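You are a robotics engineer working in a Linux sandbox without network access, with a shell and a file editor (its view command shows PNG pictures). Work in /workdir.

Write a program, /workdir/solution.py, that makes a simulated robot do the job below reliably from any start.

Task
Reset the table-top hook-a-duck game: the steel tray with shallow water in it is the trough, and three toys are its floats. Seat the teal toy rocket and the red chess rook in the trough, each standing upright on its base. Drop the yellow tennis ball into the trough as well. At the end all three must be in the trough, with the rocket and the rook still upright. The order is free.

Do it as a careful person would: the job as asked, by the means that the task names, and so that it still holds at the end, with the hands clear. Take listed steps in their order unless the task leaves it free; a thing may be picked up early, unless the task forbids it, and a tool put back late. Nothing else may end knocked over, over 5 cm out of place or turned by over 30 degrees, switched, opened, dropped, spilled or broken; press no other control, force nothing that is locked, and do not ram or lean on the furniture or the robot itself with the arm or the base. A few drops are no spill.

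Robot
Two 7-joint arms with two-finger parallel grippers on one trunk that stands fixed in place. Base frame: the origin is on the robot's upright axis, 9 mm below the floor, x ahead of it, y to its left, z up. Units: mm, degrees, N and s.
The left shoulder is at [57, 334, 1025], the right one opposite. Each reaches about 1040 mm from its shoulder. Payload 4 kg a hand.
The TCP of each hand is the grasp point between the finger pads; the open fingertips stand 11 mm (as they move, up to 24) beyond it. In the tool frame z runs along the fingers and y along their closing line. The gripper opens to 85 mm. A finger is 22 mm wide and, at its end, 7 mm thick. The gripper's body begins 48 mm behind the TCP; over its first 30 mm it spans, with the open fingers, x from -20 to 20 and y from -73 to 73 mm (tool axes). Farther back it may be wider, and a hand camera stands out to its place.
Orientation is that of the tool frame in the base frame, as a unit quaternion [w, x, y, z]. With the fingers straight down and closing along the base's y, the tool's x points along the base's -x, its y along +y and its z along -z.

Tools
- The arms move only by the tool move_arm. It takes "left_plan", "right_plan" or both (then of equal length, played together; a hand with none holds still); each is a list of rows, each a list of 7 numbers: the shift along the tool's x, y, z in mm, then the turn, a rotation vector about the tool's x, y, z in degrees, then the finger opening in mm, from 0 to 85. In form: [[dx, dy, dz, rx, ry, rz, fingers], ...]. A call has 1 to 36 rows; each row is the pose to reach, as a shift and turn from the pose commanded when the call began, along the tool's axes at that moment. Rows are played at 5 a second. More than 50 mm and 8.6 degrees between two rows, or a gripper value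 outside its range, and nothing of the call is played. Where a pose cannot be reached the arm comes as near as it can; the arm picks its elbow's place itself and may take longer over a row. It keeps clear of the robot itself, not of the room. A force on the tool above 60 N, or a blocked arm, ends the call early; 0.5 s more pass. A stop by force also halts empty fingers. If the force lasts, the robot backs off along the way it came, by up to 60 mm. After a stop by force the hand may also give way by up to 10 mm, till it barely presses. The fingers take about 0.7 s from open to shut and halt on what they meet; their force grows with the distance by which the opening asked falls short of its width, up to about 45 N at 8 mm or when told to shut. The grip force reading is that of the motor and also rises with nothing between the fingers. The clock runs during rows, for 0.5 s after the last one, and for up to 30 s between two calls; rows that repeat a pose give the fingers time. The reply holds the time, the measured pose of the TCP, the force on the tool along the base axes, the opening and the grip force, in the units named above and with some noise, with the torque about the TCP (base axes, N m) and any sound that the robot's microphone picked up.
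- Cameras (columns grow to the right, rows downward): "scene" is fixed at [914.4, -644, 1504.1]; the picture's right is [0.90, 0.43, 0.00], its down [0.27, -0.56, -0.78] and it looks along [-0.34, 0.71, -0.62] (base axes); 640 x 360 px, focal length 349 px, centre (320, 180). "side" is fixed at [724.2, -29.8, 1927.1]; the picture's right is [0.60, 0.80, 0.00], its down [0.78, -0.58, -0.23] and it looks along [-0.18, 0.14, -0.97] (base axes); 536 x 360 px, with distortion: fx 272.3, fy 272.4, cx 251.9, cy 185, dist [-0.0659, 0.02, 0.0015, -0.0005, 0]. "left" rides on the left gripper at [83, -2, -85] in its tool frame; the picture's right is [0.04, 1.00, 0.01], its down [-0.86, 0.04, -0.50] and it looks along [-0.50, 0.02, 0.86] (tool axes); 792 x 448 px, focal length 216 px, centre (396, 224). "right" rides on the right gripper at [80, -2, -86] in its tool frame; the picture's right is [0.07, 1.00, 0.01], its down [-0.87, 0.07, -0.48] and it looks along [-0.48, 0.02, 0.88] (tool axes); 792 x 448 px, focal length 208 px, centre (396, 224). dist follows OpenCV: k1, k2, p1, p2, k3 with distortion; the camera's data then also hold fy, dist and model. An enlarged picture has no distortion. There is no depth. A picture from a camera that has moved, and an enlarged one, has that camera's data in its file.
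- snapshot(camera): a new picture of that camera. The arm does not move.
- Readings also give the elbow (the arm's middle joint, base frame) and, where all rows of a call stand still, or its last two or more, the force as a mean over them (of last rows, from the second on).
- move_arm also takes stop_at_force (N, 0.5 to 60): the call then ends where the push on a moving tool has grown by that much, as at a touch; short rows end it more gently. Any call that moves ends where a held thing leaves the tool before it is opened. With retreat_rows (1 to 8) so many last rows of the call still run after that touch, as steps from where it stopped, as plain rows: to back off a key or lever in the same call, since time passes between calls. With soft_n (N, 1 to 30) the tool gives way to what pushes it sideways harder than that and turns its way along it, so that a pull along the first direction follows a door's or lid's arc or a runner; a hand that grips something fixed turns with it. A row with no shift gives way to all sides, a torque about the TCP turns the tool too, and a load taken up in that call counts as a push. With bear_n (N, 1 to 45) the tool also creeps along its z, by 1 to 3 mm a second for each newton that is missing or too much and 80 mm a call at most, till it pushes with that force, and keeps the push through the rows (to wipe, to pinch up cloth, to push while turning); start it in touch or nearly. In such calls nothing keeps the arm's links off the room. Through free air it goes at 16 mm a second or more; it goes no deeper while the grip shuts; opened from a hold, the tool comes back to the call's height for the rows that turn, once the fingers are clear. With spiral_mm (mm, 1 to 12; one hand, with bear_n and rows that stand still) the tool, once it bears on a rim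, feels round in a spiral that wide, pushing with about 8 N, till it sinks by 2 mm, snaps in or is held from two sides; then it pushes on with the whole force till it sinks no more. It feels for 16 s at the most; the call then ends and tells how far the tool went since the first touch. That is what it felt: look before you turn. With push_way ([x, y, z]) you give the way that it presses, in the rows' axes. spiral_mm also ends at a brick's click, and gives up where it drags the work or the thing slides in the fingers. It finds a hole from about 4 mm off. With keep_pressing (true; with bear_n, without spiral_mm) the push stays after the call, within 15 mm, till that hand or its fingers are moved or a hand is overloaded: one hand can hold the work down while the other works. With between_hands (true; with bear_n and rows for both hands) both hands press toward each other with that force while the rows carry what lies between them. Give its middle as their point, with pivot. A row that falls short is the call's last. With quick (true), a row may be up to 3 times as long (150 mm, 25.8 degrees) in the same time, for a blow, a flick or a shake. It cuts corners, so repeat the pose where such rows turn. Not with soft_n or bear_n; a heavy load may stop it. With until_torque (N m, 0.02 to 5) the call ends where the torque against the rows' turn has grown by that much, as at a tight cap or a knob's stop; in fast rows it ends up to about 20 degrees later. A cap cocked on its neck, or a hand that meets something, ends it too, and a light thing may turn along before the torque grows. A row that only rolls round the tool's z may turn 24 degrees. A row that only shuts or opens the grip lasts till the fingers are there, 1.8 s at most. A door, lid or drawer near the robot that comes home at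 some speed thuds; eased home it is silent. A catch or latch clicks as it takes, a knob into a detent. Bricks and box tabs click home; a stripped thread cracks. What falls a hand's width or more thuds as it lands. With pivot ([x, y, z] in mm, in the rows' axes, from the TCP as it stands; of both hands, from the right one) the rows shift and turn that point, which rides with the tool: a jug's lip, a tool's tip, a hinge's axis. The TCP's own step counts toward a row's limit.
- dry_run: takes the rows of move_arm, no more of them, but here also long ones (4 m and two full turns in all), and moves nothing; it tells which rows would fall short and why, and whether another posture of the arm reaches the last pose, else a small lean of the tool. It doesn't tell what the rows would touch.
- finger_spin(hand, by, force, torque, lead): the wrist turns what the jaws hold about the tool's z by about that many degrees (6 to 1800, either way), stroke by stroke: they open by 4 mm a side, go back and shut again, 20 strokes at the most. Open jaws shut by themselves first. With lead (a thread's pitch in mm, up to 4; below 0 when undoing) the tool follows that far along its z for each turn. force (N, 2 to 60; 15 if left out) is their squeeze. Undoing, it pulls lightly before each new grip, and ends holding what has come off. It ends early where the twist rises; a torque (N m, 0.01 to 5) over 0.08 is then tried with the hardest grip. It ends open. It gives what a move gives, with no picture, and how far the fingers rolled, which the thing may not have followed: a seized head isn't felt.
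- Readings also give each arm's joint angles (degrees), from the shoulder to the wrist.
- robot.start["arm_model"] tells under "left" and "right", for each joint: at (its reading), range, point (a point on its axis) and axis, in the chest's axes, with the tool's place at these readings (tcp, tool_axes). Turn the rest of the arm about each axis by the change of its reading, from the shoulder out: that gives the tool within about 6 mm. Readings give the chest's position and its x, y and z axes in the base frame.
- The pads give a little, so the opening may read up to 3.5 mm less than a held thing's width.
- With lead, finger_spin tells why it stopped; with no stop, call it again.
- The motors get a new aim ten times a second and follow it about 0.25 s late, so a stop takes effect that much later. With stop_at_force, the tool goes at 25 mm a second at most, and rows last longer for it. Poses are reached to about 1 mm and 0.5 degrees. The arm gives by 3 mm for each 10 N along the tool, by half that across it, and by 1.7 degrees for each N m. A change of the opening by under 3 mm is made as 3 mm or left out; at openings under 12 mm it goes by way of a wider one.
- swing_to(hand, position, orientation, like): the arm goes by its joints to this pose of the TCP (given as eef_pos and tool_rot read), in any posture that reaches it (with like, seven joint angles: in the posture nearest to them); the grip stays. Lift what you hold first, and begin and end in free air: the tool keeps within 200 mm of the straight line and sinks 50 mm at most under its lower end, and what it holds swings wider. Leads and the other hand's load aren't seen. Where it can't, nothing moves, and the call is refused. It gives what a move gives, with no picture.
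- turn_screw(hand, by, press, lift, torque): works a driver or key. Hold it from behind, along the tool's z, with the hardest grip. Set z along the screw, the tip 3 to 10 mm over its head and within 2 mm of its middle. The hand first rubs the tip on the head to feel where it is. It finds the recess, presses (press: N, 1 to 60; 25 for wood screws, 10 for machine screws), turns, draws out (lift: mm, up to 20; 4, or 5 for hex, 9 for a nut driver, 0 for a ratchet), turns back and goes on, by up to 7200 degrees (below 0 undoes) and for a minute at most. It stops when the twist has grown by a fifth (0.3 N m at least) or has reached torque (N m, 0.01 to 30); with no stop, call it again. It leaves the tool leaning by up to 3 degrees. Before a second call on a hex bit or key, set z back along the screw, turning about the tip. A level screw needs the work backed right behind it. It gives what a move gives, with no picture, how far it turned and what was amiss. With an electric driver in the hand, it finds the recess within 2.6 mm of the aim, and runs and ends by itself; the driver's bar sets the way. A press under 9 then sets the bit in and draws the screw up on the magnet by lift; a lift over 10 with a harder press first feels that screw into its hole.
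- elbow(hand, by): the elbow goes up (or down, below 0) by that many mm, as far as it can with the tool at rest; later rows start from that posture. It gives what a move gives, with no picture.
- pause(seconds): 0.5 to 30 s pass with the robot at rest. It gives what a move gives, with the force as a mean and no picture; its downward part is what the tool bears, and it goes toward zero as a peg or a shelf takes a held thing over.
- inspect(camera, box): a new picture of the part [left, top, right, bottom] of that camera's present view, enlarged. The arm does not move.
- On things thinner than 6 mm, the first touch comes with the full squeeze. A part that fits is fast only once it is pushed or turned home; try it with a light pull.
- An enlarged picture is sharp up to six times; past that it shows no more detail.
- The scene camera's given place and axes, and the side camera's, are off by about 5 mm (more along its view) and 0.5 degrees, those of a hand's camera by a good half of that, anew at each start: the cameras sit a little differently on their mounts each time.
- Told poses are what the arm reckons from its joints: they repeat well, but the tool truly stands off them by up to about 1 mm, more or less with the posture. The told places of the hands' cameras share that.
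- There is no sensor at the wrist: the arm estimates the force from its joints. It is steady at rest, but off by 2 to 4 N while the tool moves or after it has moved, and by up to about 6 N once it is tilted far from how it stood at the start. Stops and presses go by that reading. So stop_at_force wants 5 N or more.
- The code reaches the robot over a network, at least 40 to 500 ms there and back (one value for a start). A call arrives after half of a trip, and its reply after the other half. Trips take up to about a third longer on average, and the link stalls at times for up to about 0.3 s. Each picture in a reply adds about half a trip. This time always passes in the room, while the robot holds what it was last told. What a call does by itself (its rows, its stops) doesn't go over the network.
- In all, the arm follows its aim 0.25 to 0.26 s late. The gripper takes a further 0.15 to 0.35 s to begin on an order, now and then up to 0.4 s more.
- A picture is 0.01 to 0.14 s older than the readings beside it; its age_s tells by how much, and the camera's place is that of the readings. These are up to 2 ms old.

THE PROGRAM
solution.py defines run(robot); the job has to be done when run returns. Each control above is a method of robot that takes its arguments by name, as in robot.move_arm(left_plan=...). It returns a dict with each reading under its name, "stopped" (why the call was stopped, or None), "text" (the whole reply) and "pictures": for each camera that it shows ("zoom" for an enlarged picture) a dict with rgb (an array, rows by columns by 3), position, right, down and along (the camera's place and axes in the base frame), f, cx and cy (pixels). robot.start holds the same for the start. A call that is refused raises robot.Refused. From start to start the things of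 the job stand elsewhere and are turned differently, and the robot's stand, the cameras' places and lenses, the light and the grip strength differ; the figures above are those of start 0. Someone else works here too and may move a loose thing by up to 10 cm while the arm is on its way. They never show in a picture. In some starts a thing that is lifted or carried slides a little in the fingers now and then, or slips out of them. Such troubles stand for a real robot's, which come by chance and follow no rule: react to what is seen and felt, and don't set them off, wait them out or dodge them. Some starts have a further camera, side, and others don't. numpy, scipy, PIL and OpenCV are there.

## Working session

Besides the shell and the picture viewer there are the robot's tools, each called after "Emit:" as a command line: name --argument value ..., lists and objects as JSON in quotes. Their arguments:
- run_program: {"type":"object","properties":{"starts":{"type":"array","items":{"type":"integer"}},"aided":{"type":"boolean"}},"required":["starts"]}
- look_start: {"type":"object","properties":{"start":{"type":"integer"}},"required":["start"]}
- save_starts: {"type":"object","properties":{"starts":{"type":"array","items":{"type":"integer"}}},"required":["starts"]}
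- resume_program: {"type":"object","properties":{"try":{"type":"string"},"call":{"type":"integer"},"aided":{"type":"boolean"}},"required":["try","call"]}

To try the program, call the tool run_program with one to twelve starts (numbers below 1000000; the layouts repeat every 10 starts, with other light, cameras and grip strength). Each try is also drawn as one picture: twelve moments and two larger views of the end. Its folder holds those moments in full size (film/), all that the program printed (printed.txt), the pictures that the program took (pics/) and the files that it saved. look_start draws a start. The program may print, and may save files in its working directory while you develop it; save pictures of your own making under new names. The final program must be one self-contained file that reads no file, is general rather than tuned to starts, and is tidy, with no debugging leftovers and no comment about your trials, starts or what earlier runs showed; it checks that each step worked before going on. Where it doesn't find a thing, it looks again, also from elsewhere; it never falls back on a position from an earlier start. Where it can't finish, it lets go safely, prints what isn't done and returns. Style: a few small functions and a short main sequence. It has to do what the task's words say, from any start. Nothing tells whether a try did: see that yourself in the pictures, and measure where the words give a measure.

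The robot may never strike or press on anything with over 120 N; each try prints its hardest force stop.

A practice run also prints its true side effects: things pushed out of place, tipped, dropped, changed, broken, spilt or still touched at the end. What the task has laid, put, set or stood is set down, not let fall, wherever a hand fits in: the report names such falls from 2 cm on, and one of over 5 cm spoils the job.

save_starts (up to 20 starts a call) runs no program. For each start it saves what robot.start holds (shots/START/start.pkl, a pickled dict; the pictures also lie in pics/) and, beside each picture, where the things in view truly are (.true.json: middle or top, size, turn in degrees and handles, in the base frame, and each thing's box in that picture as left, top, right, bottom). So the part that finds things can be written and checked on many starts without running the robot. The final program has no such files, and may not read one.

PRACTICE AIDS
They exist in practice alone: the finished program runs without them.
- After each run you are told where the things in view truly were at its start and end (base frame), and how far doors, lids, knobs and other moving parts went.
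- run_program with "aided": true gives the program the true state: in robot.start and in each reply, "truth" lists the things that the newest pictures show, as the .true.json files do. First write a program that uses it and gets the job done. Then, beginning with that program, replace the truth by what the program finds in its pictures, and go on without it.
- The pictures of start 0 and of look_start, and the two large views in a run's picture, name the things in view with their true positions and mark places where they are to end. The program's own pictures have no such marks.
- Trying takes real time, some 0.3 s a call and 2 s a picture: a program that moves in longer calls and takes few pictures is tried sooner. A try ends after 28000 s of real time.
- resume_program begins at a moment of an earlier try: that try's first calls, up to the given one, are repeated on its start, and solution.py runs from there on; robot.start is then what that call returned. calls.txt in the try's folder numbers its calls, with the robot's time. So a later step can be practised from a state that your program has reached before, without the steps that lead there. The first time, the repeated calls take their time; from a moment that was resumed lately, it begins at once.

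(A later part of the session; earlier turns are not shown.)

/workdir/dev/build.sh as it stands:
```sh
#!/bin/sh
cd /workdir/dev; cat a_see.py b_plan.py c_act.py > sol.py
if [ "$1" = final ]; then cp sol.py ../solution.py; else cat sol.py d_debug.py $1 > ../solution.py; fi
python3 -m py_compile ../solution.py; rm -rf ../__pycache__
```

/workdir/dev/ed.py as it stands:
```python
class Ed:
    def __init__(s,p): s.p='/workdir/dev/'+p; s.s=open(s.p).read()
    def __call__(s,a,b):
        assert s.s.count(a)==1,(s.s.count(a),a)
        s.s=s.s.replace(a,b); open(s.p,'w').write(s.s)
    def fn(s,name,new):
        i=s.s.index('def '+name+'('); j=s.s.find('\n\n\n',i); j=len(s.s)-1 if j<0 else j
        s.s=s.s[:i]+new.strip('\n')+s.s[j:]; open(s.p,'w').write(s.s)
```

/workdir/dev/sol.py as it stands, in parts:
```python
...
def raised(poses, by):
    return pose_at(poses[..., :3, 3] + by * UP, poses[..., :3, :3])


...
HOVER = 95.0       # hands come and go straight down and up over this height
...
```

```bash
cd /workdir/dev && cat a_see.py
```

```text
"""Reset the hook-a-duck game: stand the rook and the rocket in the trough, then add the ball.

The hand cameras survey the table. The pictures give the cameras' mounting errors, a map of
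the clutter, the trough and the toys. Each toy is then moved along a clear path, with a fresh
look before it is gripped, before it is lowered and after it is let go. Units: mm and degrees.
"""
import copy
import itertools
from dataclasses import dataclass, replace
from functools import cache, cached_property

import cv2
import numpy as np
from scipy import ndimage
from scipy.optimize import least_squares, minimize
from scipy.spatial.transform import Rotation, Slerp

SIDES = {"left": 1, "right": -1}
UP = np.array([0.0, 0.0, 1.0])
NO_SPHERES = np.zeros((0, 4))  # spheres are rows of x, y, z and radius
MAP_CORNER, MAP_CELL, MAP_SHAPE = np.array([400.0, -520.0]), 2.0, (350, 560)
MAP_CELLS = MAP_CORNER + MAP_CELL * np.moveaxis(np.indices(MAP_SHAPE), 0, -1)
ALL_CELLS = np.ones(MAP_SHAPE, bool)
GOOD_MATCH, SURE_MATCH, GOOD_RIM = 0.76, 0.8, 0.33


# ---------------------------------------------------------------- shapes

def turn(axes, angles):
    return Rotation.from_euler(axes, angles, degrees=True).as_matrix()


def rings(*profile):
    """Points on circles round the z axis, one circle for each (radius, height)."""
    a = np.linspace(0, 2 * np.pi, 16, endpoint=False)
    return np.concatenate([np.c_[r * np.cos(a), r * np.sin(a), np.full(16, z)] for r, z in profile])


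@dataclass(frozen=True)
class Grip:
    at: float     # where on the toy's axis the pads take it, in units of its height
    depth: float  # how far that point lies from the TCP toward the fingertips
    spare: float  # by how much the fingers come wider than the toy


@dataclass(frozen=True, eq=False)
class Kind:
    """What a toy looks like. Parts and spheres are in units of its radius and its height."""
    name: str
    hue: float
    hue_range: float
    saturation: float
    radius: float
    height: float
    parts: list        # convex pieces, about the toy's middle
    spheres: list      # (radius, height) of spheres that stand in for it when planning
    grip_width: float
    grip: Grip
    cramped_grip: Grip


FIN = np.array([(r, t, z) for r, z in ((.36, -.46), (1, -.5), (.91, -.26), (.44, -.08)) for t in (-.05, .05)])
ROOK = Kind("rook", 1, 17, .42, 16.5, 56,
            [rings((1, -.5), (1, -.4)), rings((.72, -.4), (.45, .21)), rings((.79, .21), (.79, .45), (.68, .5))],
            [(1, -.35), (.7, 0), (.85, .3)],
            1.6, Grip(.3, 9, 24), Grip(0, 9, 13))
ROCKET = Kind("rocket", 182, 20, .27, 28, 94,
              [rings((.4, -.41), (.5, -.1), (.49, .11), (.32, .32), (.08, .5))]
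              + [FIN @ turn("z", a) for a in (0, 90, 180, 270)],
              [(1, -.38), (.52, -.05), (.52, .12), (.36, .3), (.2, .44)],
              1.0, Grip(.04, 13, 24), Grip(0, 13, 13))
BALL = Kind("ball", 70, 20, .42, 32.5, 65,
            [rings(*[(np.cos(a), np.sin(a) / 2) for a in np.linspace(-1.4, 1.4, 9)])], [(1, 0)],
            2.0, Grip(0, 8, 14), Grip(-.08, 16, 9))
KINDS = (ROOK, ROCKET, BALL)


@dataclass
class Toy:
    kind: Kind
    middle: np.ndarray
    axes: np.ndarray
    radius: float
    height: float
    match: float = 0.0
    cramped: bool = False  # there is little room for the fingers round it

    @property
    def lean(self):
        return np.degrees(np.arccos(np.clip(self.axes[2, 2], -1, 1)))

    @property
    def bottom(self):
        return np.concatenate(self.parts())[:, 2].min()

    @property
    def width(self):
        return self.kind.grip_width * self.radius

    @property
    def grip(self):
        return self.kind.cramped_grip if self.cramped else self.kind.grip

    @property
    def opening(self):
        return min(85.0, self.width + self.grip.spare)

    def seen_from(self, pose):
        """The same toy in the frame of this pose."""
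        return replace(self, middle=(self.middle - pose[:3, 3]) @ pose[:3, :3], axes=pose[:3, :3].T @ self.axes)

    def resting(self, place, axes):
        """The same toy, turned to these axes, with its lowest point as high as the place."""
        return replace(self, middle=place - UP * replace(self, middle=0 * UP, axes=axes).bottom, axes=axes)

    def offset(self, other):
        return np.linalg.norm(self.spheres()[:, :3] - other.spheres()[:, :3], axis=1).max()

    def parts(self):
        return [self.middle + (p * [self.radius, self.radius, self.height]) @ self.axes.T for p in self.kind.parts]

    def spheres(self):
        radii, heights = np.transpose(self.kind.spheres)
        return np.c_[self.middle + np.outer(heights * self.height, self.axes[:, 2]), radii * self.radius]


@dataclass
class Trough:
    rim: np.ndarray    # middle of the rim
    yaw: float
    half: np.ndarray   # half length and half width
    depth: float = 0.0
    match: float = 0.0

    def local(self, points):
        return (points - self.rim) @ turn("z", self.yaw)

    def outline(self, share=.82):
        """Points along the four straight sides of the rim, and the sides' directions."""
        t, one = np.linspace(-share, share, 24), np.ones(24)
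        sides = np.array([np.c_[t, one], np.c_[t, -one], np.c_[one, t], np.c_[-one, t]]) * self.half
        axes = turn("z", self.yaw).T
        return self.rim + sides @ axes[:2], axes[[0, 0, 1, 1], None]

    def distance(self, points):
        """Distance to the walls."""
        local = self.local(points)
        out = abs(local[..., :2]) - self.half
        flat = np.linalg.norm(np.maximum(out, 0), axis=-1) - np.minimum(out.max(-1), 0)
        return np.hypot(flat, np.maximum(local[..., 2], 0)) - 2

    def spheres(self):
        rim = self.outline(1)[0].reshape(-1, 3)
        return np.array([[x, y, z - down, 3] for x, y, z in rim for down in np.arange(0, self.depth, 6)])

    def surrounds(self, points, margin=0):
        return np.all(abs(self.local(points)[..., :2]) < self.half + margin, axis=-1)

    def holds(self, toy):
        return bool(self.surrounds(toy.middle) and toy.middle[2] < self.rim[2])


# ---------------------------------------------------------------- pictures

def blur(image, sigma):
    return cv2.GaussianBlur(image, (0, 0), sigma)


@cache
def inner_frame(width, height):
    return np.pad(np.ones((height - 12, width - 12), np.float32), 6)


class View:
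    """A picture with its camera's pose."""

    def __init__(self, camera, picture):
        self.camera, self.rgb, self.f = camera, picture["rgb"], picture["f"]
        self.size = np.array(self.rgb.shape[1::-1])
        self.frame = inner_frame(*self.size)
        self.centre = np.array([picture["cx"], picture["cy"]]) - 0.5
        self.told = np.array(picture["position"]), np.array([picture[k] for k in ("right", "down", "along")])
        self.place, self.axes = self.told

    def correct(self, mount):
        """Apply a mounting error: a shift and a turn in the camera's own axes."""
        place, axes = self.told
        self.place, self.axes = place + mount[:3] @ axes, turn("xyz", mount[3:]) @ axes

    def project(self, points):
        local = (points - self.place) @ self.axes.T
        return self.centre + self.f * local[..., :2] / np.maximum(local[..., 2:], 1.0)

    def sees(self, points):
        pixels = self.project(points)
        return np.all((pixels > 0) & (pixels < self.size - 1), axis=-1)

    def hidden(self, points, spheres):
        """Which points lie behind any of the spheres."""
        ways, middles = points[..., None, :] - self.place, spheres[:, :3] - self.place
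        share = np.clip((ways * middles).sum(-1) / (ways ** 2).sum(-1), .3, 1)
        return np.any(np.linalg.norm(share[..., None] * ways - middles, axis=-1) < spheres[:, 3], axis=-1)

    def rays(self, pixels):
        rays = np.c_[(pixels - self.centre) / self.f, np.ones(len(pixels))] @ self.axes
        return rays / np.linalg.norm(rays, axis=1, keepdims=True)

    def resample(self, image, corner, column_step, row_step, shape, border=cv2.BORDER_CONSTANT):
        """The image as it falls on a flat grid in the room."""
        lens = np.array([[self.f, 0, self.centre[0]], [0, self.f, self.centre[1]], [0, 0, 1]])
        to_pixels = lens @ self.axes @ np.c_[column_step, row_step, corner - self.place]
        return cv2.warpPerspective(image, to_pixels, shape[::-1], borderMode=border,
                                   flags=cv2.INTER_LINEAR | cv2.WARP_INVERSE_MAP)

    def on_level(self, image, z, coarse=1, border=cv2.BORDER_CONSTANT):
        cell, shape = MAP_CELL * coarse, tuple(n // coarse for n in MAP_SHAPE)
        return self.resample(image, np.r_[MAP_CORNER, z], [0, cell, 0], [cell, 0, 0], shape, border)

    @cached_property
    def grey(self):
        return blur(np.sqrt(self.rgb.mean(2, dtype=np.float32)), 0.8)

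    @cached_property
    def hsv(self):
        """Hue, saturation and value in 255ths, with the colour cast taken out."""
        pixels = self.rgb[::4, ::4].reshape(-1, 3) + 1.0
        top = pixels.max(1)
        greys = np.r_[pixels[(np.ptp(pixels, axis=1) < .3 * top) & (top > 60) & (top < 250)], [[1, 1, 1]]]
        cast = np.median(greys / greys.mean(1, keepdims=True), axis=0)
        hsv = cv2.cvtColor(blur(self.rgb / np.float32(255 * cast), 0.6), cv2.COLOR_RGB2HSV)
        return cv2.convertScaleAbs(hsv * np.float32([255 / 360, 255, 255]))

    def mask(self, kind, shaded=False):
        """Where the toy's colour shows. In the trough's shade it is dim, and tinted by its neighbours."""
        hue, saturation, value = cv2.split(self.hsv / np.float32(255))
        slack = 2 if shaded else 1
        near = abs((360 * hue - kind.hue + 180) % 360 - 180) < kind.hue_range * slack
        return np.float32(near & (saturation > kind.saturation - .04 * shaded) & (saturation * value > .05 / slack))


def ray_gaps(a, b, pixels_a, pixels_b):
    """By how many milliradians the rays through matching pixels miss each other."""
    base = (b.place - a.place) / np.linalg.norm(b.place - a.place)
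    rays = b.rays(pixels_b)
    across_a, across_b = np.cross(base, a.rays(pixels_a)), np.cross(base, rays)
    return 1000 * (across_a * rays).sum(1) / np.sqrt((across_a ** 2 + across_b ** 2).sum(1))


def matching_pixels(views):
    sift = cv2.SIFT_create(1200)
    found = [(v, *sift.detectAndCompute(cv2.cvtColor(v.rgb, cv2.COLOR_RGB2GRAY), None)) for v in views]
    for (a, spots_a, looks_a), (b, spots_b, looks_b) in itertools.combinations([f for f in found if len(f[1]) > 8], 2):
        pairs = [(spots_a[m.queryIdx].pt, spots_b[m.trainIdx].pt)
                 for m, other in cv2.BFMatcher().knnMatch(looks_a, looks_b, k=2) if m.distance < .72 * other.distance]
        if len(pairs) >= 8 and np.linalg.norm(a.place - b.place) > 30:
            pixels_a, pixels_b = np.swapaxes(pairs, 0, 1) - 0.25
            likely = abs(ray_gaps(a, b, pixels_a, pixels_b)) < 40
            yield a, b, pixels_a[likely], pixels_b[likely]


def mounting_errors(views):
    """For each camera, the small shift and turn that makes all the pictures agree."""
    pairs, cameras = list(matching_pixels(views)), sorted({v.camera for v in views})
    usual = np.outer([1 if c in SIDES else 1.8 for c in cameras], [3, 3, 5, .3, .3, .3])

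    def misfit(x):
        for view in views:
            view.correct((x.reshape(-1, 6) * usual)[cameras.index(view.camera)])
        return np.concatenate([ray_gaps(*pair) for pair in pairs] + [np.repeat(.3 * x, 100)])

    x = np.zeros(usual.size)
    for tolerance in (5, 1):
        x = least_squares(misfit, x, loss="cauchy", f_scale=tolerance, max_nfev=15).x
    misfit(x)
    return dict(zip(cameras, x.reshape(-1, 6) * usual))


def cells_near(point, distance):
    return np.linalg.norm(MAP_CELLS - point[:2], axis=-1) < distance


def climb(score, steps, tries):
    """Offsets near zero at which the score is highest, and that score."""
    n = len(steps)
    best = minimize(lambda x: -score(x * steps), np.zeros(n), method="Nelder-Mead",
                    options={"initial_simplex": np.eye(n + 1, n), "maxfev": tries, "xatol": .03, "fatol": 1e-3})
    return best.x * steps, -best.fun


# ---------------------------------------------------------------- clutter

def agreement(views, z):
    """For every second map cell, how well the pictures' detail agrees at this height."""
    total, squares, count = np.zeros((3, *MAP_SHAPE), np.float32)
    for view in views:
        flat, seen = view.on_level(view.grey, z, border=cv2.BORDER_REPLICATE), view.on_level(view.frame, z)
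        detail = blur(flat, 0.8) - blur(flat, 2)
        detail *= seen / np.sqrt(blur(detail ** 2, 2.5) + .03 ** 2)
        total += detail
        squares += detail ** 2
        count += seen
    return blur((total ** 2 - squares) / (count * (count - 1) + 14), 2.5)[::2, ::2].copy()


def height_map(views, table):
    """Height above the table of what stands in each map cell; NaN where nothing shows."""
    levels = np.arange(-60, 380, 4.0)
    scores = np.array([agreement(views, table + level) for level in levels])
    best = scores.max(0)
    patches, count = ndimage.label((scores > .17) & (scores > .6 * best))
    weight = np.bincount(patches[scores > .2], scores[scores > .2] - .2, count + 1)
    solid = (patches > 0) & (weight > 3)[patches]
    top = len(levels) - 1 - solid[::-1].argmax(0)
    near_top = np.arange(len(levels))[:, None, None] >= top - 3
    heights = np.where(solid.any(0), levels[(scores * (solid & near_top)).argmax(0)], np.nan)
    return heights.repeat(2, 0).repeat(2, 1)


# ---------------------------------------------------------------- finding the trough

def edge_field(image, faint):
    """Edge directions as complex numbers of doubled angle, so that contrast has no sign."""
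    slope = cv2.Sobel(image, cv2.CV_32F, 1, 0) + 1j * cv2.Sobel(image, cv2.CV_32F, 0, 1)
    power = abs(slope) ** 2
    return slope ** 2 / (power + blur(power, 3) + faint ** 2)


def trough_guesses(views, levels, halves, where=ALL_CELLS):
    """The likeliest level rectangles of these heights and sizes, with their middles in these map cells."""
    fields = []
    for z in levels:
        edges = sum(edge_field(v.on_level(v.grey, z, border=cv2.BORDER_REPLICATE), .8) * v.on_level(v.frame, z)
                    for v in views)
        fields.append(edges / (sum(v.on_level(v.frame, z) for v in views) + 1))
    fields = np.array(fields)
    level = abs(fields).argmax(0)
    field = np.take_along_axis(fields, level[None], 0)[0]
    guesses = []
    for yaw, half in itertools.product(range(0, 180, 4), halves):
        cells = np.round(Trough(np.zeros(3), yaw, half).outline()[0][..., :2] / MAP_CELL).astype(int)
        along = blur(np.float32((field * np.exp(2j * np.radians(yaw))).real), 1)
        score = np.where(where, 0.0, -4.0)
        for side, sign in zip(cells, (1, 1, -1, -1)):
            kernel = np.zeros((131, 131), np.float32)
            kernel[tuple((side + 65).T)] = sign / len(side)
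            score += np.sqrt(np.maximum(cv2.filter2D(along, -1, kernel, borderType=cv2.BORDER_CONSTANT), 0))
        at = np.array(np.unravel_index(score.argmax(), score.shape))
        under = ndimage.map_coordinates(level, (cells.reshape(-1, 2) + at).T, order=0)
        rim = np.r_[MAP_CELLS[tuple(at)], levels[int(np.median(under))]]
        guesses.append(Trough(rim, yaw, half, match=score.max()))
    return sorted(guesses, key=lambda g: -g.match)[:4]


def fit_trough(views, guess, blockers=NO_SPHERES, resize=False):
    """Shift the rim till it lies on edges wherever the pictures show it."""
    fields, outline = [], guess.outline()[0]
    for view in views:
        shrink = min(1, np.linalg.norm(guess.rim - view.place) / view.f / 1.2)
        small = cv2.resize(view.grey, None, fx=shrink, fy=shrink, interpolation=cv2.INTER_AREA)
        shown = view.sees(outline) & ~view.hidden(outline, blockers)
        if shown.any():
            fields.append((view, shrink, ndimage.gaussian_filter(edge_field(small, .8), 1), shown))

    def moved(x):
        x = np.r_[x, 0, 0, 0]
        return replace(guess, rim=guess.rim + x[[0, 1, 3]], yaw=guess.yaw + x[2], half=guess.half + x[4:6])

    def score(x):
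        points, ways = moved(x).outline()
        sides, count = np.zeros(4), np.full(4, 16)
        for view, shrink, field, shown in fields:
            pixels = view.project(points)
            way = (view.project(points + ways) - pixels) @ [1, 1j]
            edge = ndimage.map_coordinates(field, np.moveaxis((pixels[..., ::-1] + .5) * shrink - .5, -1, 0), order=1)
            sides -= (shown * edge * np.conj(way / abs(way)) ** 2).real.sum(1)
            count += shown.sum(1)
        return np.sqrt(np.maximum(sides / count, 0)).mean() ** 2

    x, match = climb(score, np.full(6 if resize else 3, 2.0), 400)
    return replace(moved(x), match=match)


def find_trough(views, table):
    guesses = trough_guesses(views, table + np.arange(54, 90, 3), np.outer(np.arange(68, 90, 3), [1, .81]))
    trough = max((fit_trough(views, guess, resize=True) for guess in guesses), key=lambda t: t.match)
    return replace(trough, depth=trough.rim[2] - table)


def follow_trough(views, old, blockers=NO_SPHERES):
    """The trough where it was, unless it shows much better somewhere near."""
    same = fit_trough(views, old, blockers)
    if same.match > GOOD_RIM:
        return same
    guesses = trough_guesses(views, [old.rim[2]], [old.half], cells_near(old.rim, 130))
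    new = max((fit_trough(views, guess, blockers) for guess in guesses), key=lambda t: t.match)
    new = replace(new, depth=old.depth, yaw=old.yaw + (new.yaw - old.yaw + 90) % 180 - 90)
    return new if new.match > same.match + .12 else same


# ---------------------------------------------------------------- finding the toys

def colour_lumps(views, kind, low, high, where=ALL_CELLS):
    """Middles of the toy-sized lumps of space that most pictures show in the toy's colour."""
    cell = 2 * MAP_CELL

    def in_space(view, image):
        return np.dstack([view.on_level(image, z, 2) for z in np.arange(low, high, cell)])

    share = sum(in_space(v, v.mask(kind) * v.frame) for v in views) / (sum(in_space(v, v.frame) for v in views) + 1)
    core = kind.radius * kind.grip_width / cell / 4
    lump = ndimage.gaussian_filter(share ** 3, core) - 1.5 * ndimage.gaussian_filter(share ** 3, 2.5 * core)
    lump *= where[::2, ::2, None]
    peaks = np.argwhere((lump == ndimage.maximum_filter(lump, 11)) & (lump > max(.01, .25 * lump.max())))
    return [np.r_[MAP_CORNER, low] + peak * cell for peak in sorted(peaks, key=lambda p: -lump[tuple(p)])[:10]]


class Outlines:
    """Cut-outs of a toy's colour round one place, to compare with its outline in some pose."""
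    SIZE = 96

    def __init__(self, views, toy, trough=None, blockers=NO_SPHERES):
        self.walls, self.blockers = trough.spheres() if trough else NO_SPHERES, blockers
        self.shaded = bool(trough and trough.surrounds(toy.middle) and toy.bottom < trough.rim[2] - 20)
        self.cuts = [self.cut(view, toy) for view in views if view.sees(toy.middle)]

    def cut(self, view, toy):
        """What the blockers and the steel walls hide doesn't count, and what the walls mirror counts little."""
        step, way = (toy.height + 50) / self.SIZE, toy.middle - view.place
        across = np.linalg.svd(way[None])[2][1:] * step
        corner = toy.middle - across.sum(0) * self.SIZE / 2
        to_cut = np.linalg.inv(np.c_[across.T, corner - view.place])
        mask, seen = (view.resample(image, corner, *across, (self.SIZE, self.SIZE))
                      for image in (view.mask(toy.kind, self.shaded), view.frame))
        seam = cv2.getStructuringElement(cv2.MORPH_ELLIPSE, (9, 9) if toy.kind is BALL else (3, 3))
        mask = cv2.morphologyEx(mask, cv2.MORPH_CLOSE, seam) * seen

        def paint(image, spheres, nearest, farthest, value):
            for (u, v, depth), radius in zip((spheres[:, :3] - view.place) @ to_cut.T, spheres[:, 3]):
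                if nearest < depth < farthest:
                    cv2.circle(image, (int(u / depth), int(v / depth)), int(radius / depth / step) + 2, value, -1)
            return image

        core = paint(np.pad(np.ones((24, 24), np.uint8), 36), toy.spheres() * [1, 1, 1, .4], 0, 9, 1)
        patches = ndimage.label(mask > .3)[0]
        mask *= np.isin(patches, patches[core > 0]) & (patches > 0)
        seen = np.maximum(paint(paint(seen, self.walls, .15, 1, 0), self.blockers, .5, 1, 0), mask)
        return view.place, to_cut, mask, seen, paint(np.ones_like(mask), self.walls, .15, 9, .15)

    def overlaps(self, toy, spill=1.0):
        """For each picture, how well the colour fills the outline. Spill weighs the colour outside it."""
        parts, overlaps = toy.parts(), []
        for place, to_cut, mask, seen, trust in self.cuts:
            drawn = np.zeros((3 * self.SIZE, 3 * self.SIZE), np.uint8)
            for part in parts:
                p = (part - place) @ to_cut.T
                cv2.fillConvexPoly(drawn, cv2.convexHull(np.int32(48 * p[:, :2] / p[:, 2:] + 16)), 255, shift=4)
            drawn = cv2.resize(drawn, mask.shape, interpolation=cv2.INTER_AREA) * seen / 255
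            shared = np.minimum(drawn, mask)
            overlaps.append(shared.sum() / ((drawn + spill * trust * (mask - shared)).sum() + 1))
        return np.array(overlaps)

    def filled(self, toy):
        """Whether two pictures show all of the outline in the toy's colour, whatever lies behind it."""
        return (self.overlaps(toy, spill=0) > .92).sum() >= 2

    def fit(self, toy, tilt=False, resize=0.0, tries=250):
        """Shift and turn the toy to fit. Outside the trough its size may change by this share."""
        shaped, growth = toy.kind is not BALL, .06 * (resize > 0 and not self.shaded)
        steps = np.array([4, 4, 4, 20 * (toy.kind is ROCKET), *[10 * (tilt and shaped)] * 2, growth, growth * shaped])

        def moved(x):
            full = np.zeros(8)
            full[steps > 0] = x
            wider, taller = 1 + np.clip([full[6], full[6] + full[7]], -resize, resize)
            return replace(toy, middle=toy.middle + full[:3], axes=toy.axes @ turn("zxy", full[3:6]),
                           radius=toy.radius * wider, height=toy.height * taller)

        return self.best(moved, steps[steps > 0], tries)

    def best(self, moved, steps, tries=250):
        """The toy that fits best among moved(offsets). Its match is that of the best third of the pictures."""
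        if len(self.cuts) < 2:
            return replace(moved(0 * steps), match=0.0)
        best = moved(climb(lambda x: np.mean(self.overlaps(moved(x)) ** 2), steps, tries)[0])
        return replace(best, match=np.sort(self.overlaps(best))[-max(2, len(self.cuts) // 3 + 1):].mean())


def fit_any_pose(outlines, toy, resize):
    """Fit the toy near its place, whether it stands or lies."""
    poses = [turn("z", 0), turn("z", 45)]
    if toy.kind is not BALL:
        poses += [turn("x", 180)] + [turn("zyz", [45, 95, heading]) for heading in range(0, 360, 45)]
    rough = sorted((outlines.fit(replace(toy, axes=axes), tries=60) for axes in poses), key=lambda t: -t.match)
    return max((outlines.fit(t, True, resize, 500) for t in rough[:3]), key=lambda t: t.match - .06 * (t.lean > 135))


def likelihood(toy, trough):
    """The match, weighed by the pose: look-alikes seldom seem to rest on the table, let alone stand on it."""
    if trough is None:
        return toy.match
    if abs(toy.bottom - (trough.rim[2] - trough.depth)) > 8:
        return toy.match - .05
    return toy.match + .15 * (toy.kind is not BALL and toy.lean < 8 and not trough.holds(toy))


def find_toy(views, kind, places, known=None, trough=None, blockers=NO_SPHERES):
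    """The toy, at the one of these places where it is likeliest, or None."""
    size = (known.radius, known.height) if known else (kind.radius, kind.height)
    resize, least = (.1, SURE_MATCH) if known else (.2, GOOD_MATCH)
    toys = [Toy(kind, middle, np.eye(3), *size) for middle in places]
    fits = [fit_any_pose(Outlines(views, toy, trough, blockers), toy, resize) for toy in toys]
    fits = [a for a in fits if all(a.match >= b.match or np.linalg.norm(a.middle - b.middle) > 45 for b in fits)]
    best = max(fits, key=lambda toy: likelihood(toy, trough), default=None)
    return best if best and likelihood(best, trough) > least else None
```

```bash
cd /workdir/dev && cat b_plan.py; cat d_debug.py
```

```text
# ---------------------------------------------------------------- the arm

UPPER_ARM, FOREARM, WRIST_TO_TCP, FULL_REACH = 421.0, 314.0, 309.5, 722.0
BLOCKED = 2.5  # a pose that costs this much touches something or is out of reach


def pose_at(places, axes):
    """4 x 4 poses from places and axes."""
    shape = np.broadcast_shapes(np.shape(places)[:-1], np.shape(axes)[:-2])
    poses = np.tile(np.eye(4), (*shape, 1, 1))
    poses[..., :3, :3], poses[..., :3, 3] = axes, places
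    return poses


def raised(poses, by):
    return pose_at(poses[..., :3, 3] + by * UP, poses[..., :3, :3])


def pointing(yaw, tilt):
    """Tool axes with the camera toward the yaw and the fingers tilted that way from straight down."""
    yaw, tilt = np.broadcast_arrays(yaw, tilt)
    return turn("xyz", np.c_[np.full(yaw.size, 180), -tilt.ravel(), yaw.ravel()]).reshape(*yaw.shape, 3, 3)


def shoulder(hand):
    return np.array([57.0, 334.0 * SIDES[hand], 1025.0])


def wrist_offset(hand, poses):
    return poses[..., :3, 3] - WRIST_TO_TCP * poses[..., :3, 2] - shoulder(hand)


def unit(vectors):
    return vectors / (np.linalg.norm(vectors, axis=-1, keepdims=True) + 1e-9)


def angle(a, b):
    return np.degrees(np.arccos(np.clip((unit(a) * unit(b)).sum(-1), -1, 1)))


def beyond(value, easy, limit):
    """A cost that is 0 up to an easy value and 1 at the limit."""
    return np.maximum((value - easy) / (limit - easy), 0) ** 2


def hand_spheres(opening):
    """Spheres (x, y, z, radius) that cover the fingers, gripper, camera and wrist, in the tool frame."""
    y = opening / 2
    tip = np.sqrt(57.15 ** 2 - (y - 4.9) ** 2) - 32
    knuckle, crank = np.array([y + 24, tip - 52]), np.array([55 + y / 6, -63 - .56 * y])
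    finger = [(x, y + 3.5, tip - back, 4.5) for x in (2, 7) for back in (4, 13, 22, 31)]
    finger += [(5, y + 11, tip - 42, 9), (14, y + 8, tip - 45, 6.5), (13, y / 2 + 10, tip / 2 - 61, 8)]
    finger += [(6, *(knuckle + t * (crank - knuckle)), 8.5) for t in (0, .33, .67, 1)]
    body = [(0, side, -72, 22) for side in (-22, 0, 22)] + [(66, side, -160, 27) for side in (-26, 26)]
    body += [(0, 0, z, 51) for z in range(-120, -311, -38)] + [(88, 0, -98, 26)]
    return np.concatenate([np.multiply(finger, [a, b, 1, 1]) for a in (1, -1) for b in (1, -1)] + [body])


def placed(poses, spheres):
    middles = spheres[:, :3] @ np.swapaxes(poses[..., :3, :3], -1, -2) + poses[..., None, :3, 3]
    return np.concatenate([middles, np.broadcast_to(spheres[:, 3:], (*middles.shape[:-1], 1))], axis=-1)


def arm_posture(hand, poses):
    """With the elbow up: how strained the joints are, and spheres that cover the arm."""
    wrist = wrist_offset(hand, poses)
    reach, way = np.linalg.norm(wrist, axis=-1, keepdims=True), unit(wrist)
    along = np.minimum((reach ** 2 + UPPER_ARM ** 2 - FOREARM ** 2) / (2 * reach), UPPER_ARM - 1)
    elbow = along * way + np.sqrt(UPPER_ARM ** 2 - along ** 2) * unit(UP - way * way[..., 2:])
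    forearm = wrist - elbow
    hinge, bend = np.cross(forearm, poses[..., :3, 2]), angle(forearm, poses[..., :3, 2])
    elbow_out = (elbow * unit(wrist * [1, 1, 0])).sum(-1)
    strain = (.3 * beyond(reach[..., 0], 690, FULL_REACH) + beyond(reach[..., 0], FULL_REACH, 729)
              + beyond(bend, 104, 113) + .5 * beyond(bend, 28, 8) + .3 * beyond(elbow_out, 70, 0)
              + beyond(angle(hinge, np.cross(elbow, forearm)), 80, 140)
              + beyond(angle(hinge, -poses[..., :3, 1]), 115, 150))
    middles = [elbow * t for t in (.7, .85)] + [elbow + forearm * t for t in np.linspace(0, .85, 6)]
    return strain, np.insert(np.stack(middles, -2) + shoulder(hand), 3, 55, axis=-1)


def lean_and_spin(hand, pose, last_joint=0.0):
    """The tool's orientation as three angles that can be blended without overwinding the wrist."""
    lean = unit(np.cross(-UP, pose[:3, 2])) * angle(-UP, pose[:3, 2])
    x, y, _ = Rotation.from_rotvec(-lean, degrees=True).apply(pose[:3, 0].copy())
    wrist = wrist_offset(hand, pose)
    near = np.degrees(np.arctan2(wrist[1], wrist[0])) - SIDES[hand] * last_joint
    return np.r_[lean[:2], near + (np.degrees(np.arctan2(y, x)) - near + 180) % 360 - 180]


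def path_through(hand, corners, steps=10):
    """Poses along straight legs between corners (place, lean, spin), drawn in to stay within reach."""
    points = np.concatenate([np.linspace(a, b, steps + 1)[1:] for a, b in zip(corners, corners[1:])])
    leans = Rotation.from_rotvec(points[:, 3:] * [1, 1, 0], degrees=True).as_matrix()
    poses = pose_at(points[:, :3], leans @ pointing(points[:, 5], 0))
    wrist = wrist_offset(hand, poses[:-1])
    room = np.sqrt(np.maximum(FULL_REACH ** 2 - wrist[:, 2] ** 2, 1))
    poses[:-1, :2, 3] -= unit(wrist[:, :2]) * np.maximum(np.hypot(*wrist.T[:2]) - room, 0)[:, None]
    return poses


# ---------------------------------------------------------------- planning

HOVER = 95.0       # hands come and go straight down and up over this height
LIFTS = (0, 30, HOVER)
RELEASE = 12.0     # the fingers open by this much to let go
FLOOR = 3.0        # thickness of the trough's floor
MARGINS = (14, 0)  # of a tall thing only a part may have shown: it counts as this much wider, if there is room
BALL_DROPS = (0, 7, 14)  # the ball may fall this far where the knuckles don't fit between the walls
PITCHES = np.r_[-110:-50:10, -50:60:5, 60:111:10]
YAWS = np.arange(-180, 180, 7.5)
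BERTHS = {ROOK: (.56, -.52), ROCKET: (.44, .36), BALL: (-.43, 0)}  # in half lengths and half widths


def signed_distances(heights, margin):
    """For cubes of 4 mm over the map, how far they are from the clutter; below 0 inside it."""
    disc = cv2.getStructuringElement(cv2.MORPH_ELLIPSE, [2 * int(margin / MAP_CELL) + 1] * 2)
    heights = np.maximum(heights, cv2.dilate((heights + 1.5 * margin) * (heights > 85), disc))[::2, ::2]
    levels = np.arange(0, 520, 4, dtype=np.float32)
    gaps = np.full((len(levels), *heights.shape), 999, np.float32)
    for i, level in enumerate(levels[levels < heights.max()]):
        solid = heights > level
        beside = np.float32(ndimage.distance_transform_edt(~solid, sampling=4) ** 2)
        for layer, above in zip(gaps[i:], levels):
            np.minimum(layer, np.sqrt(beside + above ** 2), out=layer)
        gaps[i, solid] = 4 - np.minimum(ndimage.distance_transform_edt(solid, sampling=4), heights - level)[solid]
    return np.moveaxis(np.float16(gaps), 0, -1)


class World:
    """What is known of the table: its height, the clutter, the trough and the toys."""

    def __init__(self, table, heights, trough, toys, old=None):
        self.table, self.trough, self.toys = table, trough, toys
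        self.last_seen = {**old.last_seen, **toys} if old else dict(toys)
        self.set_down, self.failed_grasps = (old.set_down, old.failed_grasps) if old else (set(), [])
        level = np.argwhere(ndimage.binary_opening(abs(heights) < 5, iterations=2))
        top = cv2.fillConvexPoly(np.zeros(MAP_SHAPE, np.uint8), cv2.convexHull(np.int32(level[:, ::-1])), 1)
        self.inland = MAP_CELL * (ndimage.distance_transform_edt(top) - ndimage.distance_transform_edt(1 - top))
        heights = np.where(heights > 8, heights, 0)
        heights[trough.surrounds(np.dstack([MAP_CELLS, heights]), 16)] = 0
        for toy in toys.values():
            for *middle, _, radius in toy.spheres():
                heights[np.linalg.norm(MAP_CELLS - middle, axis=-1) < radius + 12] = 0
        self.gap_maps = [signed_distances(heights, margin) for margin in MARGINS]
        self.gaps = self.gap_maps[0]

    def by_margin(self):
        """This world with each of the margins round the clutter, the widest first."""
        for gaps in self.gap_maps:
            padded = copy.copy(self)
            padded.gaps = gaps
            yield padded

    def other_toys(self, kind):
        return np.concatenate([t.spheres() for k, t in self.toys.items() if k is not kind] + [NO_SPHERES])

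    def from_edge(self, points):
        """How far the points lie inside the table's edge."""
        cells = np.clip(np.int32((points[..., :2] - MAP_CORNER) / MAP_CELL), 0, np.array(MAP_SHAPE) - 1)
        return self.inland[cells[..., 0], cells[..., 1]]

    def clutter_gap(self, points):
        cell = np.round((points - np.r_[MAP_CORNER, self.table]) / 4).astype(int)
        inside = np.clip(cell, 0, np.array(self.gaps.shape) - 1)
        gaps = self.gaps[tuple(np.moveaxis(inside, -1, 0))]
        return np.copysign(np.hypot(gaps, 4 * np.linalg.norm(cell - inside, axis=-1)), gaps)

    def crowding(self, spheres, kind, floor=True):
        """0 where the spheres have ample room and 1 where they touch anything but this kind of toy."""
        points, radii = spheres[..., :3], spheres[..., 3]
        height = points[..., 2] - self.table
        ample = np.clip(.3 * height, 10, 50)
        gap = self.trough.distance(points)
        for *middle, radius in self.other_toys(kind):
            gap = np.minimum(gap, np.linalg.norm(points - middle, axis=-1) - radius)
        clutter = beyond(self.clutter_gap(points) - radii, ample, 0) * np.clip(height / 50, .7, 2)
        if kind in self.toys and self.toys[kind].bottom < self.table - 10:
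            height = height + (self.table - self.toys[kind].bottom) * (self.from_edge(points) < -radii - 10)
        ground = floor * beyond(height - radii, .3 * radii + 1.2, .15 * radii - 1.2)
        return np.max([clutter, 1.5 * beyond(gap - radii, 9, 0), ground], axis=(0, -1))

    def cost(self, hand, poses, spheres, kind, lifts=(0,)):
        """How tight or strained each pose is, at the worst of these heights over it. Infinite if blocked."""
        worst = np.zeros(poses.shape[:-2])
        for lift in lifts:
            strain, arm = arm_posture(hand, raised(poses, lift))
            open_ = np.maximum(worst, strain) < BLOCKED
            body = np.concatenate([placed(raised(poses[open_], lift), spheres), arm[open_]], axis=-2)
            strain[open_] += self.crowding(body, kind)
            worst = np.maximum(worst, strain)
        return np.where(worst < BLOCKED, worst, np.inf)

    def is_done(self, kind):
        toy = self.toys.get(kind)
        if toy is None or not self.trough.holds(toy):
            return False
        return kind is BALL or (kind in self.set_down and toy.lean < 8 and toy.bottom < self.table + FLOOR + 16)


@dataclass
class Plan:
    cost: float
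    put_cost: float  # of setting the toy down, with the best hand and grasp for that alone
    hand: str
    grasp: tuple  # index into grasps(toy)
    goal: Toy


def grasps(toy):
    """Tool poses that close across the toy's axis, by pitch to it and yaw round it; clear of what it lies on."""
    axes = toy.axes @ pointing(YAWS, PITCHES[:, None])
    poses = pose_at(toy.middle + toy.grip.at * toy.height * toy.axes[:, 2] - toy.grip.depth * axes[..., 2], axes)
    if toy.lean < 30:
        return poses
    hand = placed(poses, hand_spheres(toy.width))
    return raised(poses, np.clip(toy.bottom + 2.5 - (hand[..., 2] - hand[..., 3]).min(-1), 0, 9)[..., None])


def releasing_hand(toy):
    return hand_spheres(min(85.0, toy.width + RELEASE))


def pick_costs(world, hand, toy):
    """For each grasp, the cost of taking the toy. Grasps like one that has failed cost more."""
    poses = grasps(toy)
    costs = world.cost(hand, poses, hand_spheres(toy.opening), toy.kind, LIFTS)
    costs += (PITCHES[:, None] / 200) ** 2 + .3 * toy.cramped
    for grip, failed in world.failed_grasps:
        if grip is toy.grip and np.linalg.norm(failed[:3, 3] - toy.middle) < 45:
            costs += beyond(abs(angle(poses[..., :3, 1], failed[:3, 1]) - 90), 60, 90)
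    return costs


def trough_goals(world, toy, mirror, count):
    """The roomiest places for the upright toy near its berth in the trough, with their costs."""
    trough = world.trough
    berths = {kind: np.multiply(BERTHS[kind], mirror) * trough.half for kind in KINDS}
    spots = berths[toy.kind] + np.array(list(itertools.product(range(-120, 121, 4), repeat=2)))
    spots = spots[np.all(abs(spots) < trough.half - toy.radius, axis=1)]
    places = (trough.rim + spots @ turn("z", trough.yaw).T[:2]) * [1, 1, 0] + (world.table + FLOOR) * UP
    spheres = placed(pose_at(places, np.eye(3)), toy.resting(0 * UP, np.eye(3)).spheres())
    costs = world.crowding(spheres, toy.kind, floor=False) + np.linalg.norm(spots - berths[toy.kind], axis=1) / 200
    for kind, other in world.toys.items():
        if kind is not toy.kind and not trough.holds(other):
            costs += beyond(np.linalg.norm(spots - berths[kind], axis=1) - toy.radius - other.radius, 8, -2)
    return [(costs[i] + drop / 60, toy.resting(places[i] + drop * UP, np.eye(3)))
            for i in np.argsort(costs)[:count] for drop in (BALL_DROPS if toy.kind is BALL else [0])]


def table_goals(world, toy, axes):
    """Free places for the toy on the table, between the hands, with their costs."""
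    places = np.array([(x, y, world.table) for x in range(520, 800, 30) for y in range(-270, 280, 30)])
    room = np.minimum(world.clutter_gap(places + 6 * UP), world.trough.distance(places))
    for *middle, radius in world.other_toys(toy.kind):
        room = np.minimum(room, np.linalg.norm(places - middle, axis=1) - radius)
    costs = (beyond(world.from_edge(places), 75, 40) + beyond(room, 90, toy.height / 2)
             + 9 * world.trough.surrounds(places) + np.linalg.norm(places[:, :2] - [600, 0], axis=1) / 800)
    return [(costs[i], toy.resting(places[i], axes)) for i in np.argsort(costs)[:12]]


def put_costs(world, hand, goals):
    """For each goal and each grasp, the cost of setting the toy down there."""
    toy = goals[0][1]
    costs = np.array([extra + world.cost(hand, grasps(goal), releasing_hand(toy), toy.kind, LIFTS)
                      for extra, goal in goals]) + (PITCHES[:, None] / 120) ** 2
    free = (1, 2) if toy.kind is BALL else (2,) if toy.lean < 1 else ()
    return np.broadcast_to(costs.min(free, keepdims=True), costs.shape)


def plan_move(world, toy, mirror, detours=True):
    """The best hand, grasp and goal: into the trough, or else first to a better pose on the table."""
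    def picks(pose):
        return np.array([pick_costs(world, hand, pose) for hand in SIDES])[:, None]

    def puts(goals):
        return np.array([put_costs(world, hand, goals) for hand in SIDES])

    def best(goals, costs):
        hand, goal, *grasp = np.unravel_index(costs.argmin(), costs.shape)
        return Plan(costs.min(), to_berths.min(), list(SIDES)[hand], tuple(grasp), goals[goal][1])

    berths = trough_goals(world, toy, mirror, 5)
    from_here, to_berths = picks(toy), puts(berths)
    plans, toll = [best(berths, from_here + to_berths)], 1.7 if toy.kind is BALL else .7
    if detours and plans[0].cost > from_here.min() + to_berths.min() + toll:
        stands = [(cost + (picks(goal) + to_berths).min(), goal) for cost, goal in table_goals(world, toy, np.eye(3))]
        plans.append(best(stands, from_here + puts(stands) + toll))
        if toy.lean > 30:
            head_to_robot = turn("z", 180 - np.degrees(np.arctan2(toy.axes[1, 2], toy.axes[0, 2])))
            beds, onward = table_goals(world, toy, head_to_robot @ toy.axes), min(cost for cost, _ in stands)
            plans.append(best(beds, from_here + puts(beds) + onward + 2.5 * toll))
    return min(plans, key=lambda plan: plan.cost)


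def safest_move(world, toy, mirror):
    """The best plan with the widest margins that allow one, or None."""
    for padded in world.by_margin():
        plan = plan_move(padded, replace(toy, cramped=False), mirror)
        if plan.cost > plan.put_cost + 1.2:
            plan = min(plan, plan_move(padded, replace(toy, cramped=True), mirror), key=lambda p: p.cost)
        if plan.cost < np.inf and plan.put_cost < 2 * BLOCKED:
            return plan
    return None


def choose_mirror(world):
    """Which way round the three berths are easiest to fill."""
    def total(mirror):
        ahead, cost = copy.copy(world), 0.0
        for kind in [k for k in KINDS if k in world.toys]:
            plan = plan_move(ahead, world.toys[kind], mirror, detours=False)
            ahead.toys = {**ahead.toys, kind: plan.goal}
            cost += min(plan.cost, BLOCKED + plan.put_cost, 3 * BLOCKED)
        return cost

    return min(itertools.product((1, -1), repeat=2), key=total)


def goals_now(world, plan, held, mirror, into_trough):
    """Goals for the toy in the hand. On the table, the planned one is preferred."""
    if into_trough:
        return trough_goals(world, held, mirror, 12)
    goals = table_goals(world, held, plan.goal.axes)
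    return [(cost + min(goal.offset(plan.goal) / 30, 1.5), goal) for cost, goal in goals]


def put_pose(world, hand, held, goals, near):
    """The best tool pose that sets the held toy (given in the tool frame) on a goal, and its cost."""
    if held.kind is BALL:
        axes = pointing(YAWS, PITCHES[:, None]).reshape(-1, 3, 3)
    else:
        spins = np.arange(0, 360, 3) if goals[0][1].lean < 1 else np.arange(-30, 31, 3)
        axes = turn("z", spins[:, None]) @ goals[0][1].axes @ held.axes.T
    poses = np.array([pose_at(goal.middle - axes @ held.middle, axes) for _, goal in goals])
    costs = world.cost(hand, poses, releasing_hand(held), held.kind, LIFTS)
    costs += np.array([[extra] for extra, _ in goals]) + (angle(axes[..., 2], -UP) / 120) ** 2
    best = np.unravel_index((costs + angle(axes[..., 0], near[:3, 0]) / 2000).argmin(), costs.shape)
    return poses[best], costs[best]


def route(world, hand, start, end, spheres, kind):
    """A short, roomy path between two corners, tried over many pairs of corners in between."""
    dice, length = np.random.default_rng(0), np.linalg.norm(end[:3] - start[:3])
    options = [[start, (2 * start + end) / 3, (start + 2 * end) / 3, end]]
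    for _ in range(400):
        ends, wide = np.array([start, end]), dice.uniform() ** 2
        ends[:, 2] = np.maximum(ends[:, 2], world.table + dice.uniform(140, 470))
        ends[:, :2] += dice.normal(0, 130 * wide, (2, 2))
        ends[:, 3:] = start[3:] + np.outer(np.sort(dice.beta(.4, .4, 2)), end[3:] - start[3:])
        options.append([start, *ends, end])
    paths = np.array([path_through(hand, corners) for corners in options])
    places = np.insert(paths[..., :3, 3], 0, start[:3], axis=1)
    detour = np.linalg.norm(np.diff(places, axis=1), axis=-1).sum(1) - length
    costs = np.concatenate([world.cost(hand, some, spheres, kind) for some in np.array_split(paths, 10)])
    best = np.argmin(costs.max(1) + 2 * costs.mean(1) + detour / 1500)
    return paths[best], costs[best].max()


# ======== dev logging wrapper
import pickle, time
np.set_printoptions(precision=1, suppress=True, linewidth=250)
_B = {}
def _log(*a):
    print(f"[{_B['b'].state.get('time', 0):.0f} #{_B['r'].n}]" if 'b' in _B else '', *a, file=open('log.txt', 'a'))
def _f(x):
    if isinstance(x, Toy): return f"{x.kind.name}{x.middle} lean {x.lean:.0f} head {np.degrees(np.arctan2(x.axes[1,2],x.axes[0,2])):.0f} d{2*x.radius:.0f} h{x.height:.0f} m{x.match:.2f}"
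    if isinstance(x, Trough): return f"trough{x.rim} yaw {x.yaw:.1f} {2*x.half} m{x.match:.2f}"
    if isinstance(x, Plan): return f"{x.hand} cost {x.cost:.2f} pitch {PITCHES[x.grasp[0]]} yaw {YAWS[x.grasp[1]]} goal {x.goal.middle} lean {x.goal.lean:.0f}{' CRAMPED' * x.goal.cramped}"
    if isinstance(x, World): return f"table {x.table:.1f} {_f(x.trough)} " + ' | '.join(map(_f, x.toys.values()))
    return str(x)
def _wrap(name, after):
    fn = globals()[name]
    def w(*a, **k):
        r = fn(*a, **k); after(r, *a); return r
    globals()[name] = w
def _dump(name, o): pickle.dump(o, open(f"{name}_{_B['r'].n}.pkl", 'wb'))
def _vd(v): return dict(camera=v.camera, png=cv2.imencode('.png', v.rgb)[1], f=v.f, centre=v.centre, told=v.told, place=v.place, axes=v.axes)
def _td(t): return t and dict(kind=t.kind.name, middle=t.middle, axes=t.axes, radius=t.radius, height=t.height)
def _trd(t): return (t.rim, t.yaw, t.half, t.depth)
def _wd(w): return dict(table=w.table, heights=_B['h'], inland=np.float32(w.inland), trough=_trd(w.trough), toys=[_td(t) for t in w.toys.values()])
def _und(r, views, old):
    _log('world', _f(r)); _dump('views', [_vd(v) for v in views]); _dump('world', _wd(r))
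    cv2.imwrite(f"heights_{_B['r'].n}.png", cv2.applyColorMap(np.uint8(np.clip(_B['h'] / 350, 0, 1) ** .7 * 255), cv2.COLORMAP_TURBO)[::-1, ::-1])
def _tr(kind):
    return ' TRUE ' + str([(t['centre'], t.get('tilt')) for t in _B['r'].truth if kind in t['name'] and 'holder' not in t['name'] and 'centre' in t]) if _B['r'].truth else ''
_wrap('signed_distances', lambda r, h, m: _B.update(h=h))
_wrap('understand', _und)
_wrap('safest_move', lambda r, w, t, m: w is _B.get('w') and (_log('plan', t.kind.name, _f(r)), _dump('plan', (_wd(w), m))))
_wrap('recheck_trough', lambda r, b, w: _log(f'recheck {r:.1f}', _f(w.trough), _tr('steel')))
_wrap('recheck_toy', lambda r, b, w, k: _log(f'recheck {r:.1f}', _f(w.toys[k]), _tr(k.name)))
_wrap('find_toy', lambda r, v, k, places, known=None, tr=None, bl=NO_SPHERES: known and (_log('find', _f(r)), _dump('find', ([_vd(x) for x in v], places, None, bl, _td(known), _trd(tr)))))
_wrap('in_hand', lambda r, b, w, h, held: _log('in_hand', 'same' if r.offset(held) < .01 else f'CHANGED {r.middle - held.middle} {angle(r.axes[:, 2], held.axes[:, 2]):.1f}', _f(r.seen_from(np.linalg.inv(b.pose(h)))), _tr(r.kind.name)))
_wrap('put_pose', lambda r, w, h, *a: _log(f'put {r[1]:.2f}', r[0][:3, 3], lean_and_spin(h, r[0])))
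_wrap('route', lambda r, w, h, *a: _log(f'  route {r[1]:.2f} top {r[0][:, 2, 3].max() - w.table:.0f}'))
_wrap('follow_trough', lambda r, v, old, bl=NO_SPHERES: _dump('follow', ([_vd(x) for x in v], _trd(old), bl)))
_move_toy = move_toy
def move_toy(body, world, *a):
    _B['w'] = world; return _move_toy(body, world, *a)
class _R:
    def __init__(s, r): s.r, s.n, s.truth, s.start, s.Refused = r, 0, None, r.start, r.Refused
    def __getattr__(s, name):
        def call(**k):
            s.n += 1; o = getattr(s.r, name)(**k); s.truth = o.pop('truth', None)
            if name in ('move_arm', 'swing_to'):
                h = k.get('hand') or ('left' if 'left_plan' in k else 'right')
                extra = {a: b for a, b in o.items() if a not in s.start and 'allow' not in a}
                _log('   mv' if name == 'move_arm' else '   swing', h, o[h + '_eef_pos'], 'w', o[h + '_width'], 'F', o[h + '_ft_force'], 'J', [round(j) for j in o[h + '_joint angles']], 'STOP ' + str(o['stopped']) if o['stopped'] else '', ('EXTRA ' + str(extra)) if extra else '')
            return o
        return call
_Body = Body
def Body(r):
    _B['b'] = _Body(r); return _B['b']
_run = run
def run(robot):
    t = time.time(); _B['r'] = _R(robot); _run(_B['r']); _log('real', time.time() - t)
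```

```bash
cd /workdir && cat > /tmp/sz.py <<'E'
import re,glob,numpy as np
out=[]
for f in sorted(glob.glob('runs/01[6-9]_*/log.txt')):
    last={}
    for l in open(f):
        if 'world' in l or 'recheck' in l:
            for k,d,h,m in re.findall(r'(rook|rocket|ball)\[[^\]]*\] lean \d+ head \S+ d(\d+) h(\d+) m([\d.]+)',l):
                d,h=int(d),int(h)
                if k in last and 'recheck' in l and (d,h)!=last[k]:
                    out.append((max(abs(d/last[k][0]-1),abs(h/last[k][1]-1)),f[5:-8],k,last[k],(d,h),m))
                last[k]=(d,h)
out.sort(reverse=True)
print(len(out))
for o in out[:25]: print(f"{o[0]:.2f}",*o[1:])
E
python3 /tmp/sz.py; df -h /workdir | tail -1
```

```text
158
0.15 017_start119 rook (26, 47) (30, 50) 0.95
0.15 017_start111 rook (27, 47) (31, 51) 0.93
0.14 018_start120 rook (28, 54) (32, 59) 0.94
0.11 018_start128 rook (27, 54) (30, 58) 0.92
0.11 018_start123 rocket (45, 87) (50, 92) 0.93
0.11 017_start113 rook (27, 53) (30, 50) 0.91
0.11 017_start119 rocket (46, 79) (51, 84) 0.92
0.11 019_start133 rook (28, 53) (31, 55) 0.93
0.11 018_start123 rook (28, 52) (31, 54) 0.96
0.11 018_start121 rook (28, 51) (31, 51) 0.95
0.11 017_start112 rook (28, 53) (31, 56) 0.92
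0.11 016_start108 rook (28, 53) (31, 57) 0.94
0.11 017_start113 rocket (47, 87) (52, 93) 0.94
0.10 019_start130 rook (29, 54) (32, 58) 0.95
0.10 019_start122 rocket (49, 89) (54, 83) 0.86
0.10 016_start108 rocket (49, 87) (54, 95) 0.94
0.10 017_start117 rocket (59, 103) (56, 93) 0.86
0.10 019_start134 rook (31, 54) (34, 57) 0.93
0.10 017_start116 rook (31, 54) (34, 55) 0.96
0.10 016_start106 rook (31, 53) (34, 55) 0.95
0.10 016_start104 rook (31, 55) (34, 57) 0.95
0.09 019_start137 rook (32, 60) (35, 64) 0.95
0.09 018_start124 rook (32, 55) (35, 57) 0.94
0.09 019_start132 rocket (54, 93) (49, 90) 0.92
0.09 016_start100 rook (29, 54) (31, 59) 0.94
/dev/vda        252G   15G   67G  18% /
```

```bash
cd /workdir/dev && cat > /tmp/e1.py <<'E'
import sys; sys.path.insert(0,'/workdir/dev')
from ed import Ed
c=Ed('c_act.py')
c('''SQUEEZE = 8.0  # a full grip that doesn't snap shut behind a toy that slips
''','''SQUEEZE = 8.0  # a full grip that doesn't snap shut behind a toy that slips
SAG = 18.0     # a toy may hang this much lower in the fingers than it seems
''')
c('[raised(pose, HOVER - 10), raised(pose, 12)], 5','[raised(pose, HOVER - 10), raised(pose, SAG)], 5')
c('pose[2, 3] + 8 or not (stopped or drop)','pose[2, 3] + (8 if drop else SAG) or not (stopped or drop)')
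E
python3 /tmp/e1.py && ./build.sh final && awk 'length>120' sol.py; python3 - <<'E'
import ast,re
s=open('/workdir/solution.py').read()
t=ast.parse(s)
names=set()
for n in ast.walk(t):
    if isinstance(n,(ast.FunctionDef,ast.ClassDef)): names.add(n.name)
    if isinstance(n,ast.Name) and isinstance(n.ctx,ast.Store): names.add(n.id)
    if isinstance(n,ast.alias): names.add(n.asname or n.name)
    if isinstance(n,ast.arg): names.add(n.arg)
print([n for n in names if len(re.findall(r'\b'+re.escape(n)+r'\b',s))<2])
print([w for w in ('truth','pickle','open(') if w in s])
E
timeout 500 python3 t_syn.py 'range(3)' 2>&1 | tail -12
```

```text
['run']
[]
0 OK  route 0.3 roo:l0.5/20 roc:l0.2/25 bal:r0.9/40
1 OK  route 0.4 roo:r0.6/-20 roc:l0.6/55 bal:r0.2/30
2 OK  route 0.3 roo:l1.2/45 roc:l0.1/20 bal:r1.4/50c
```

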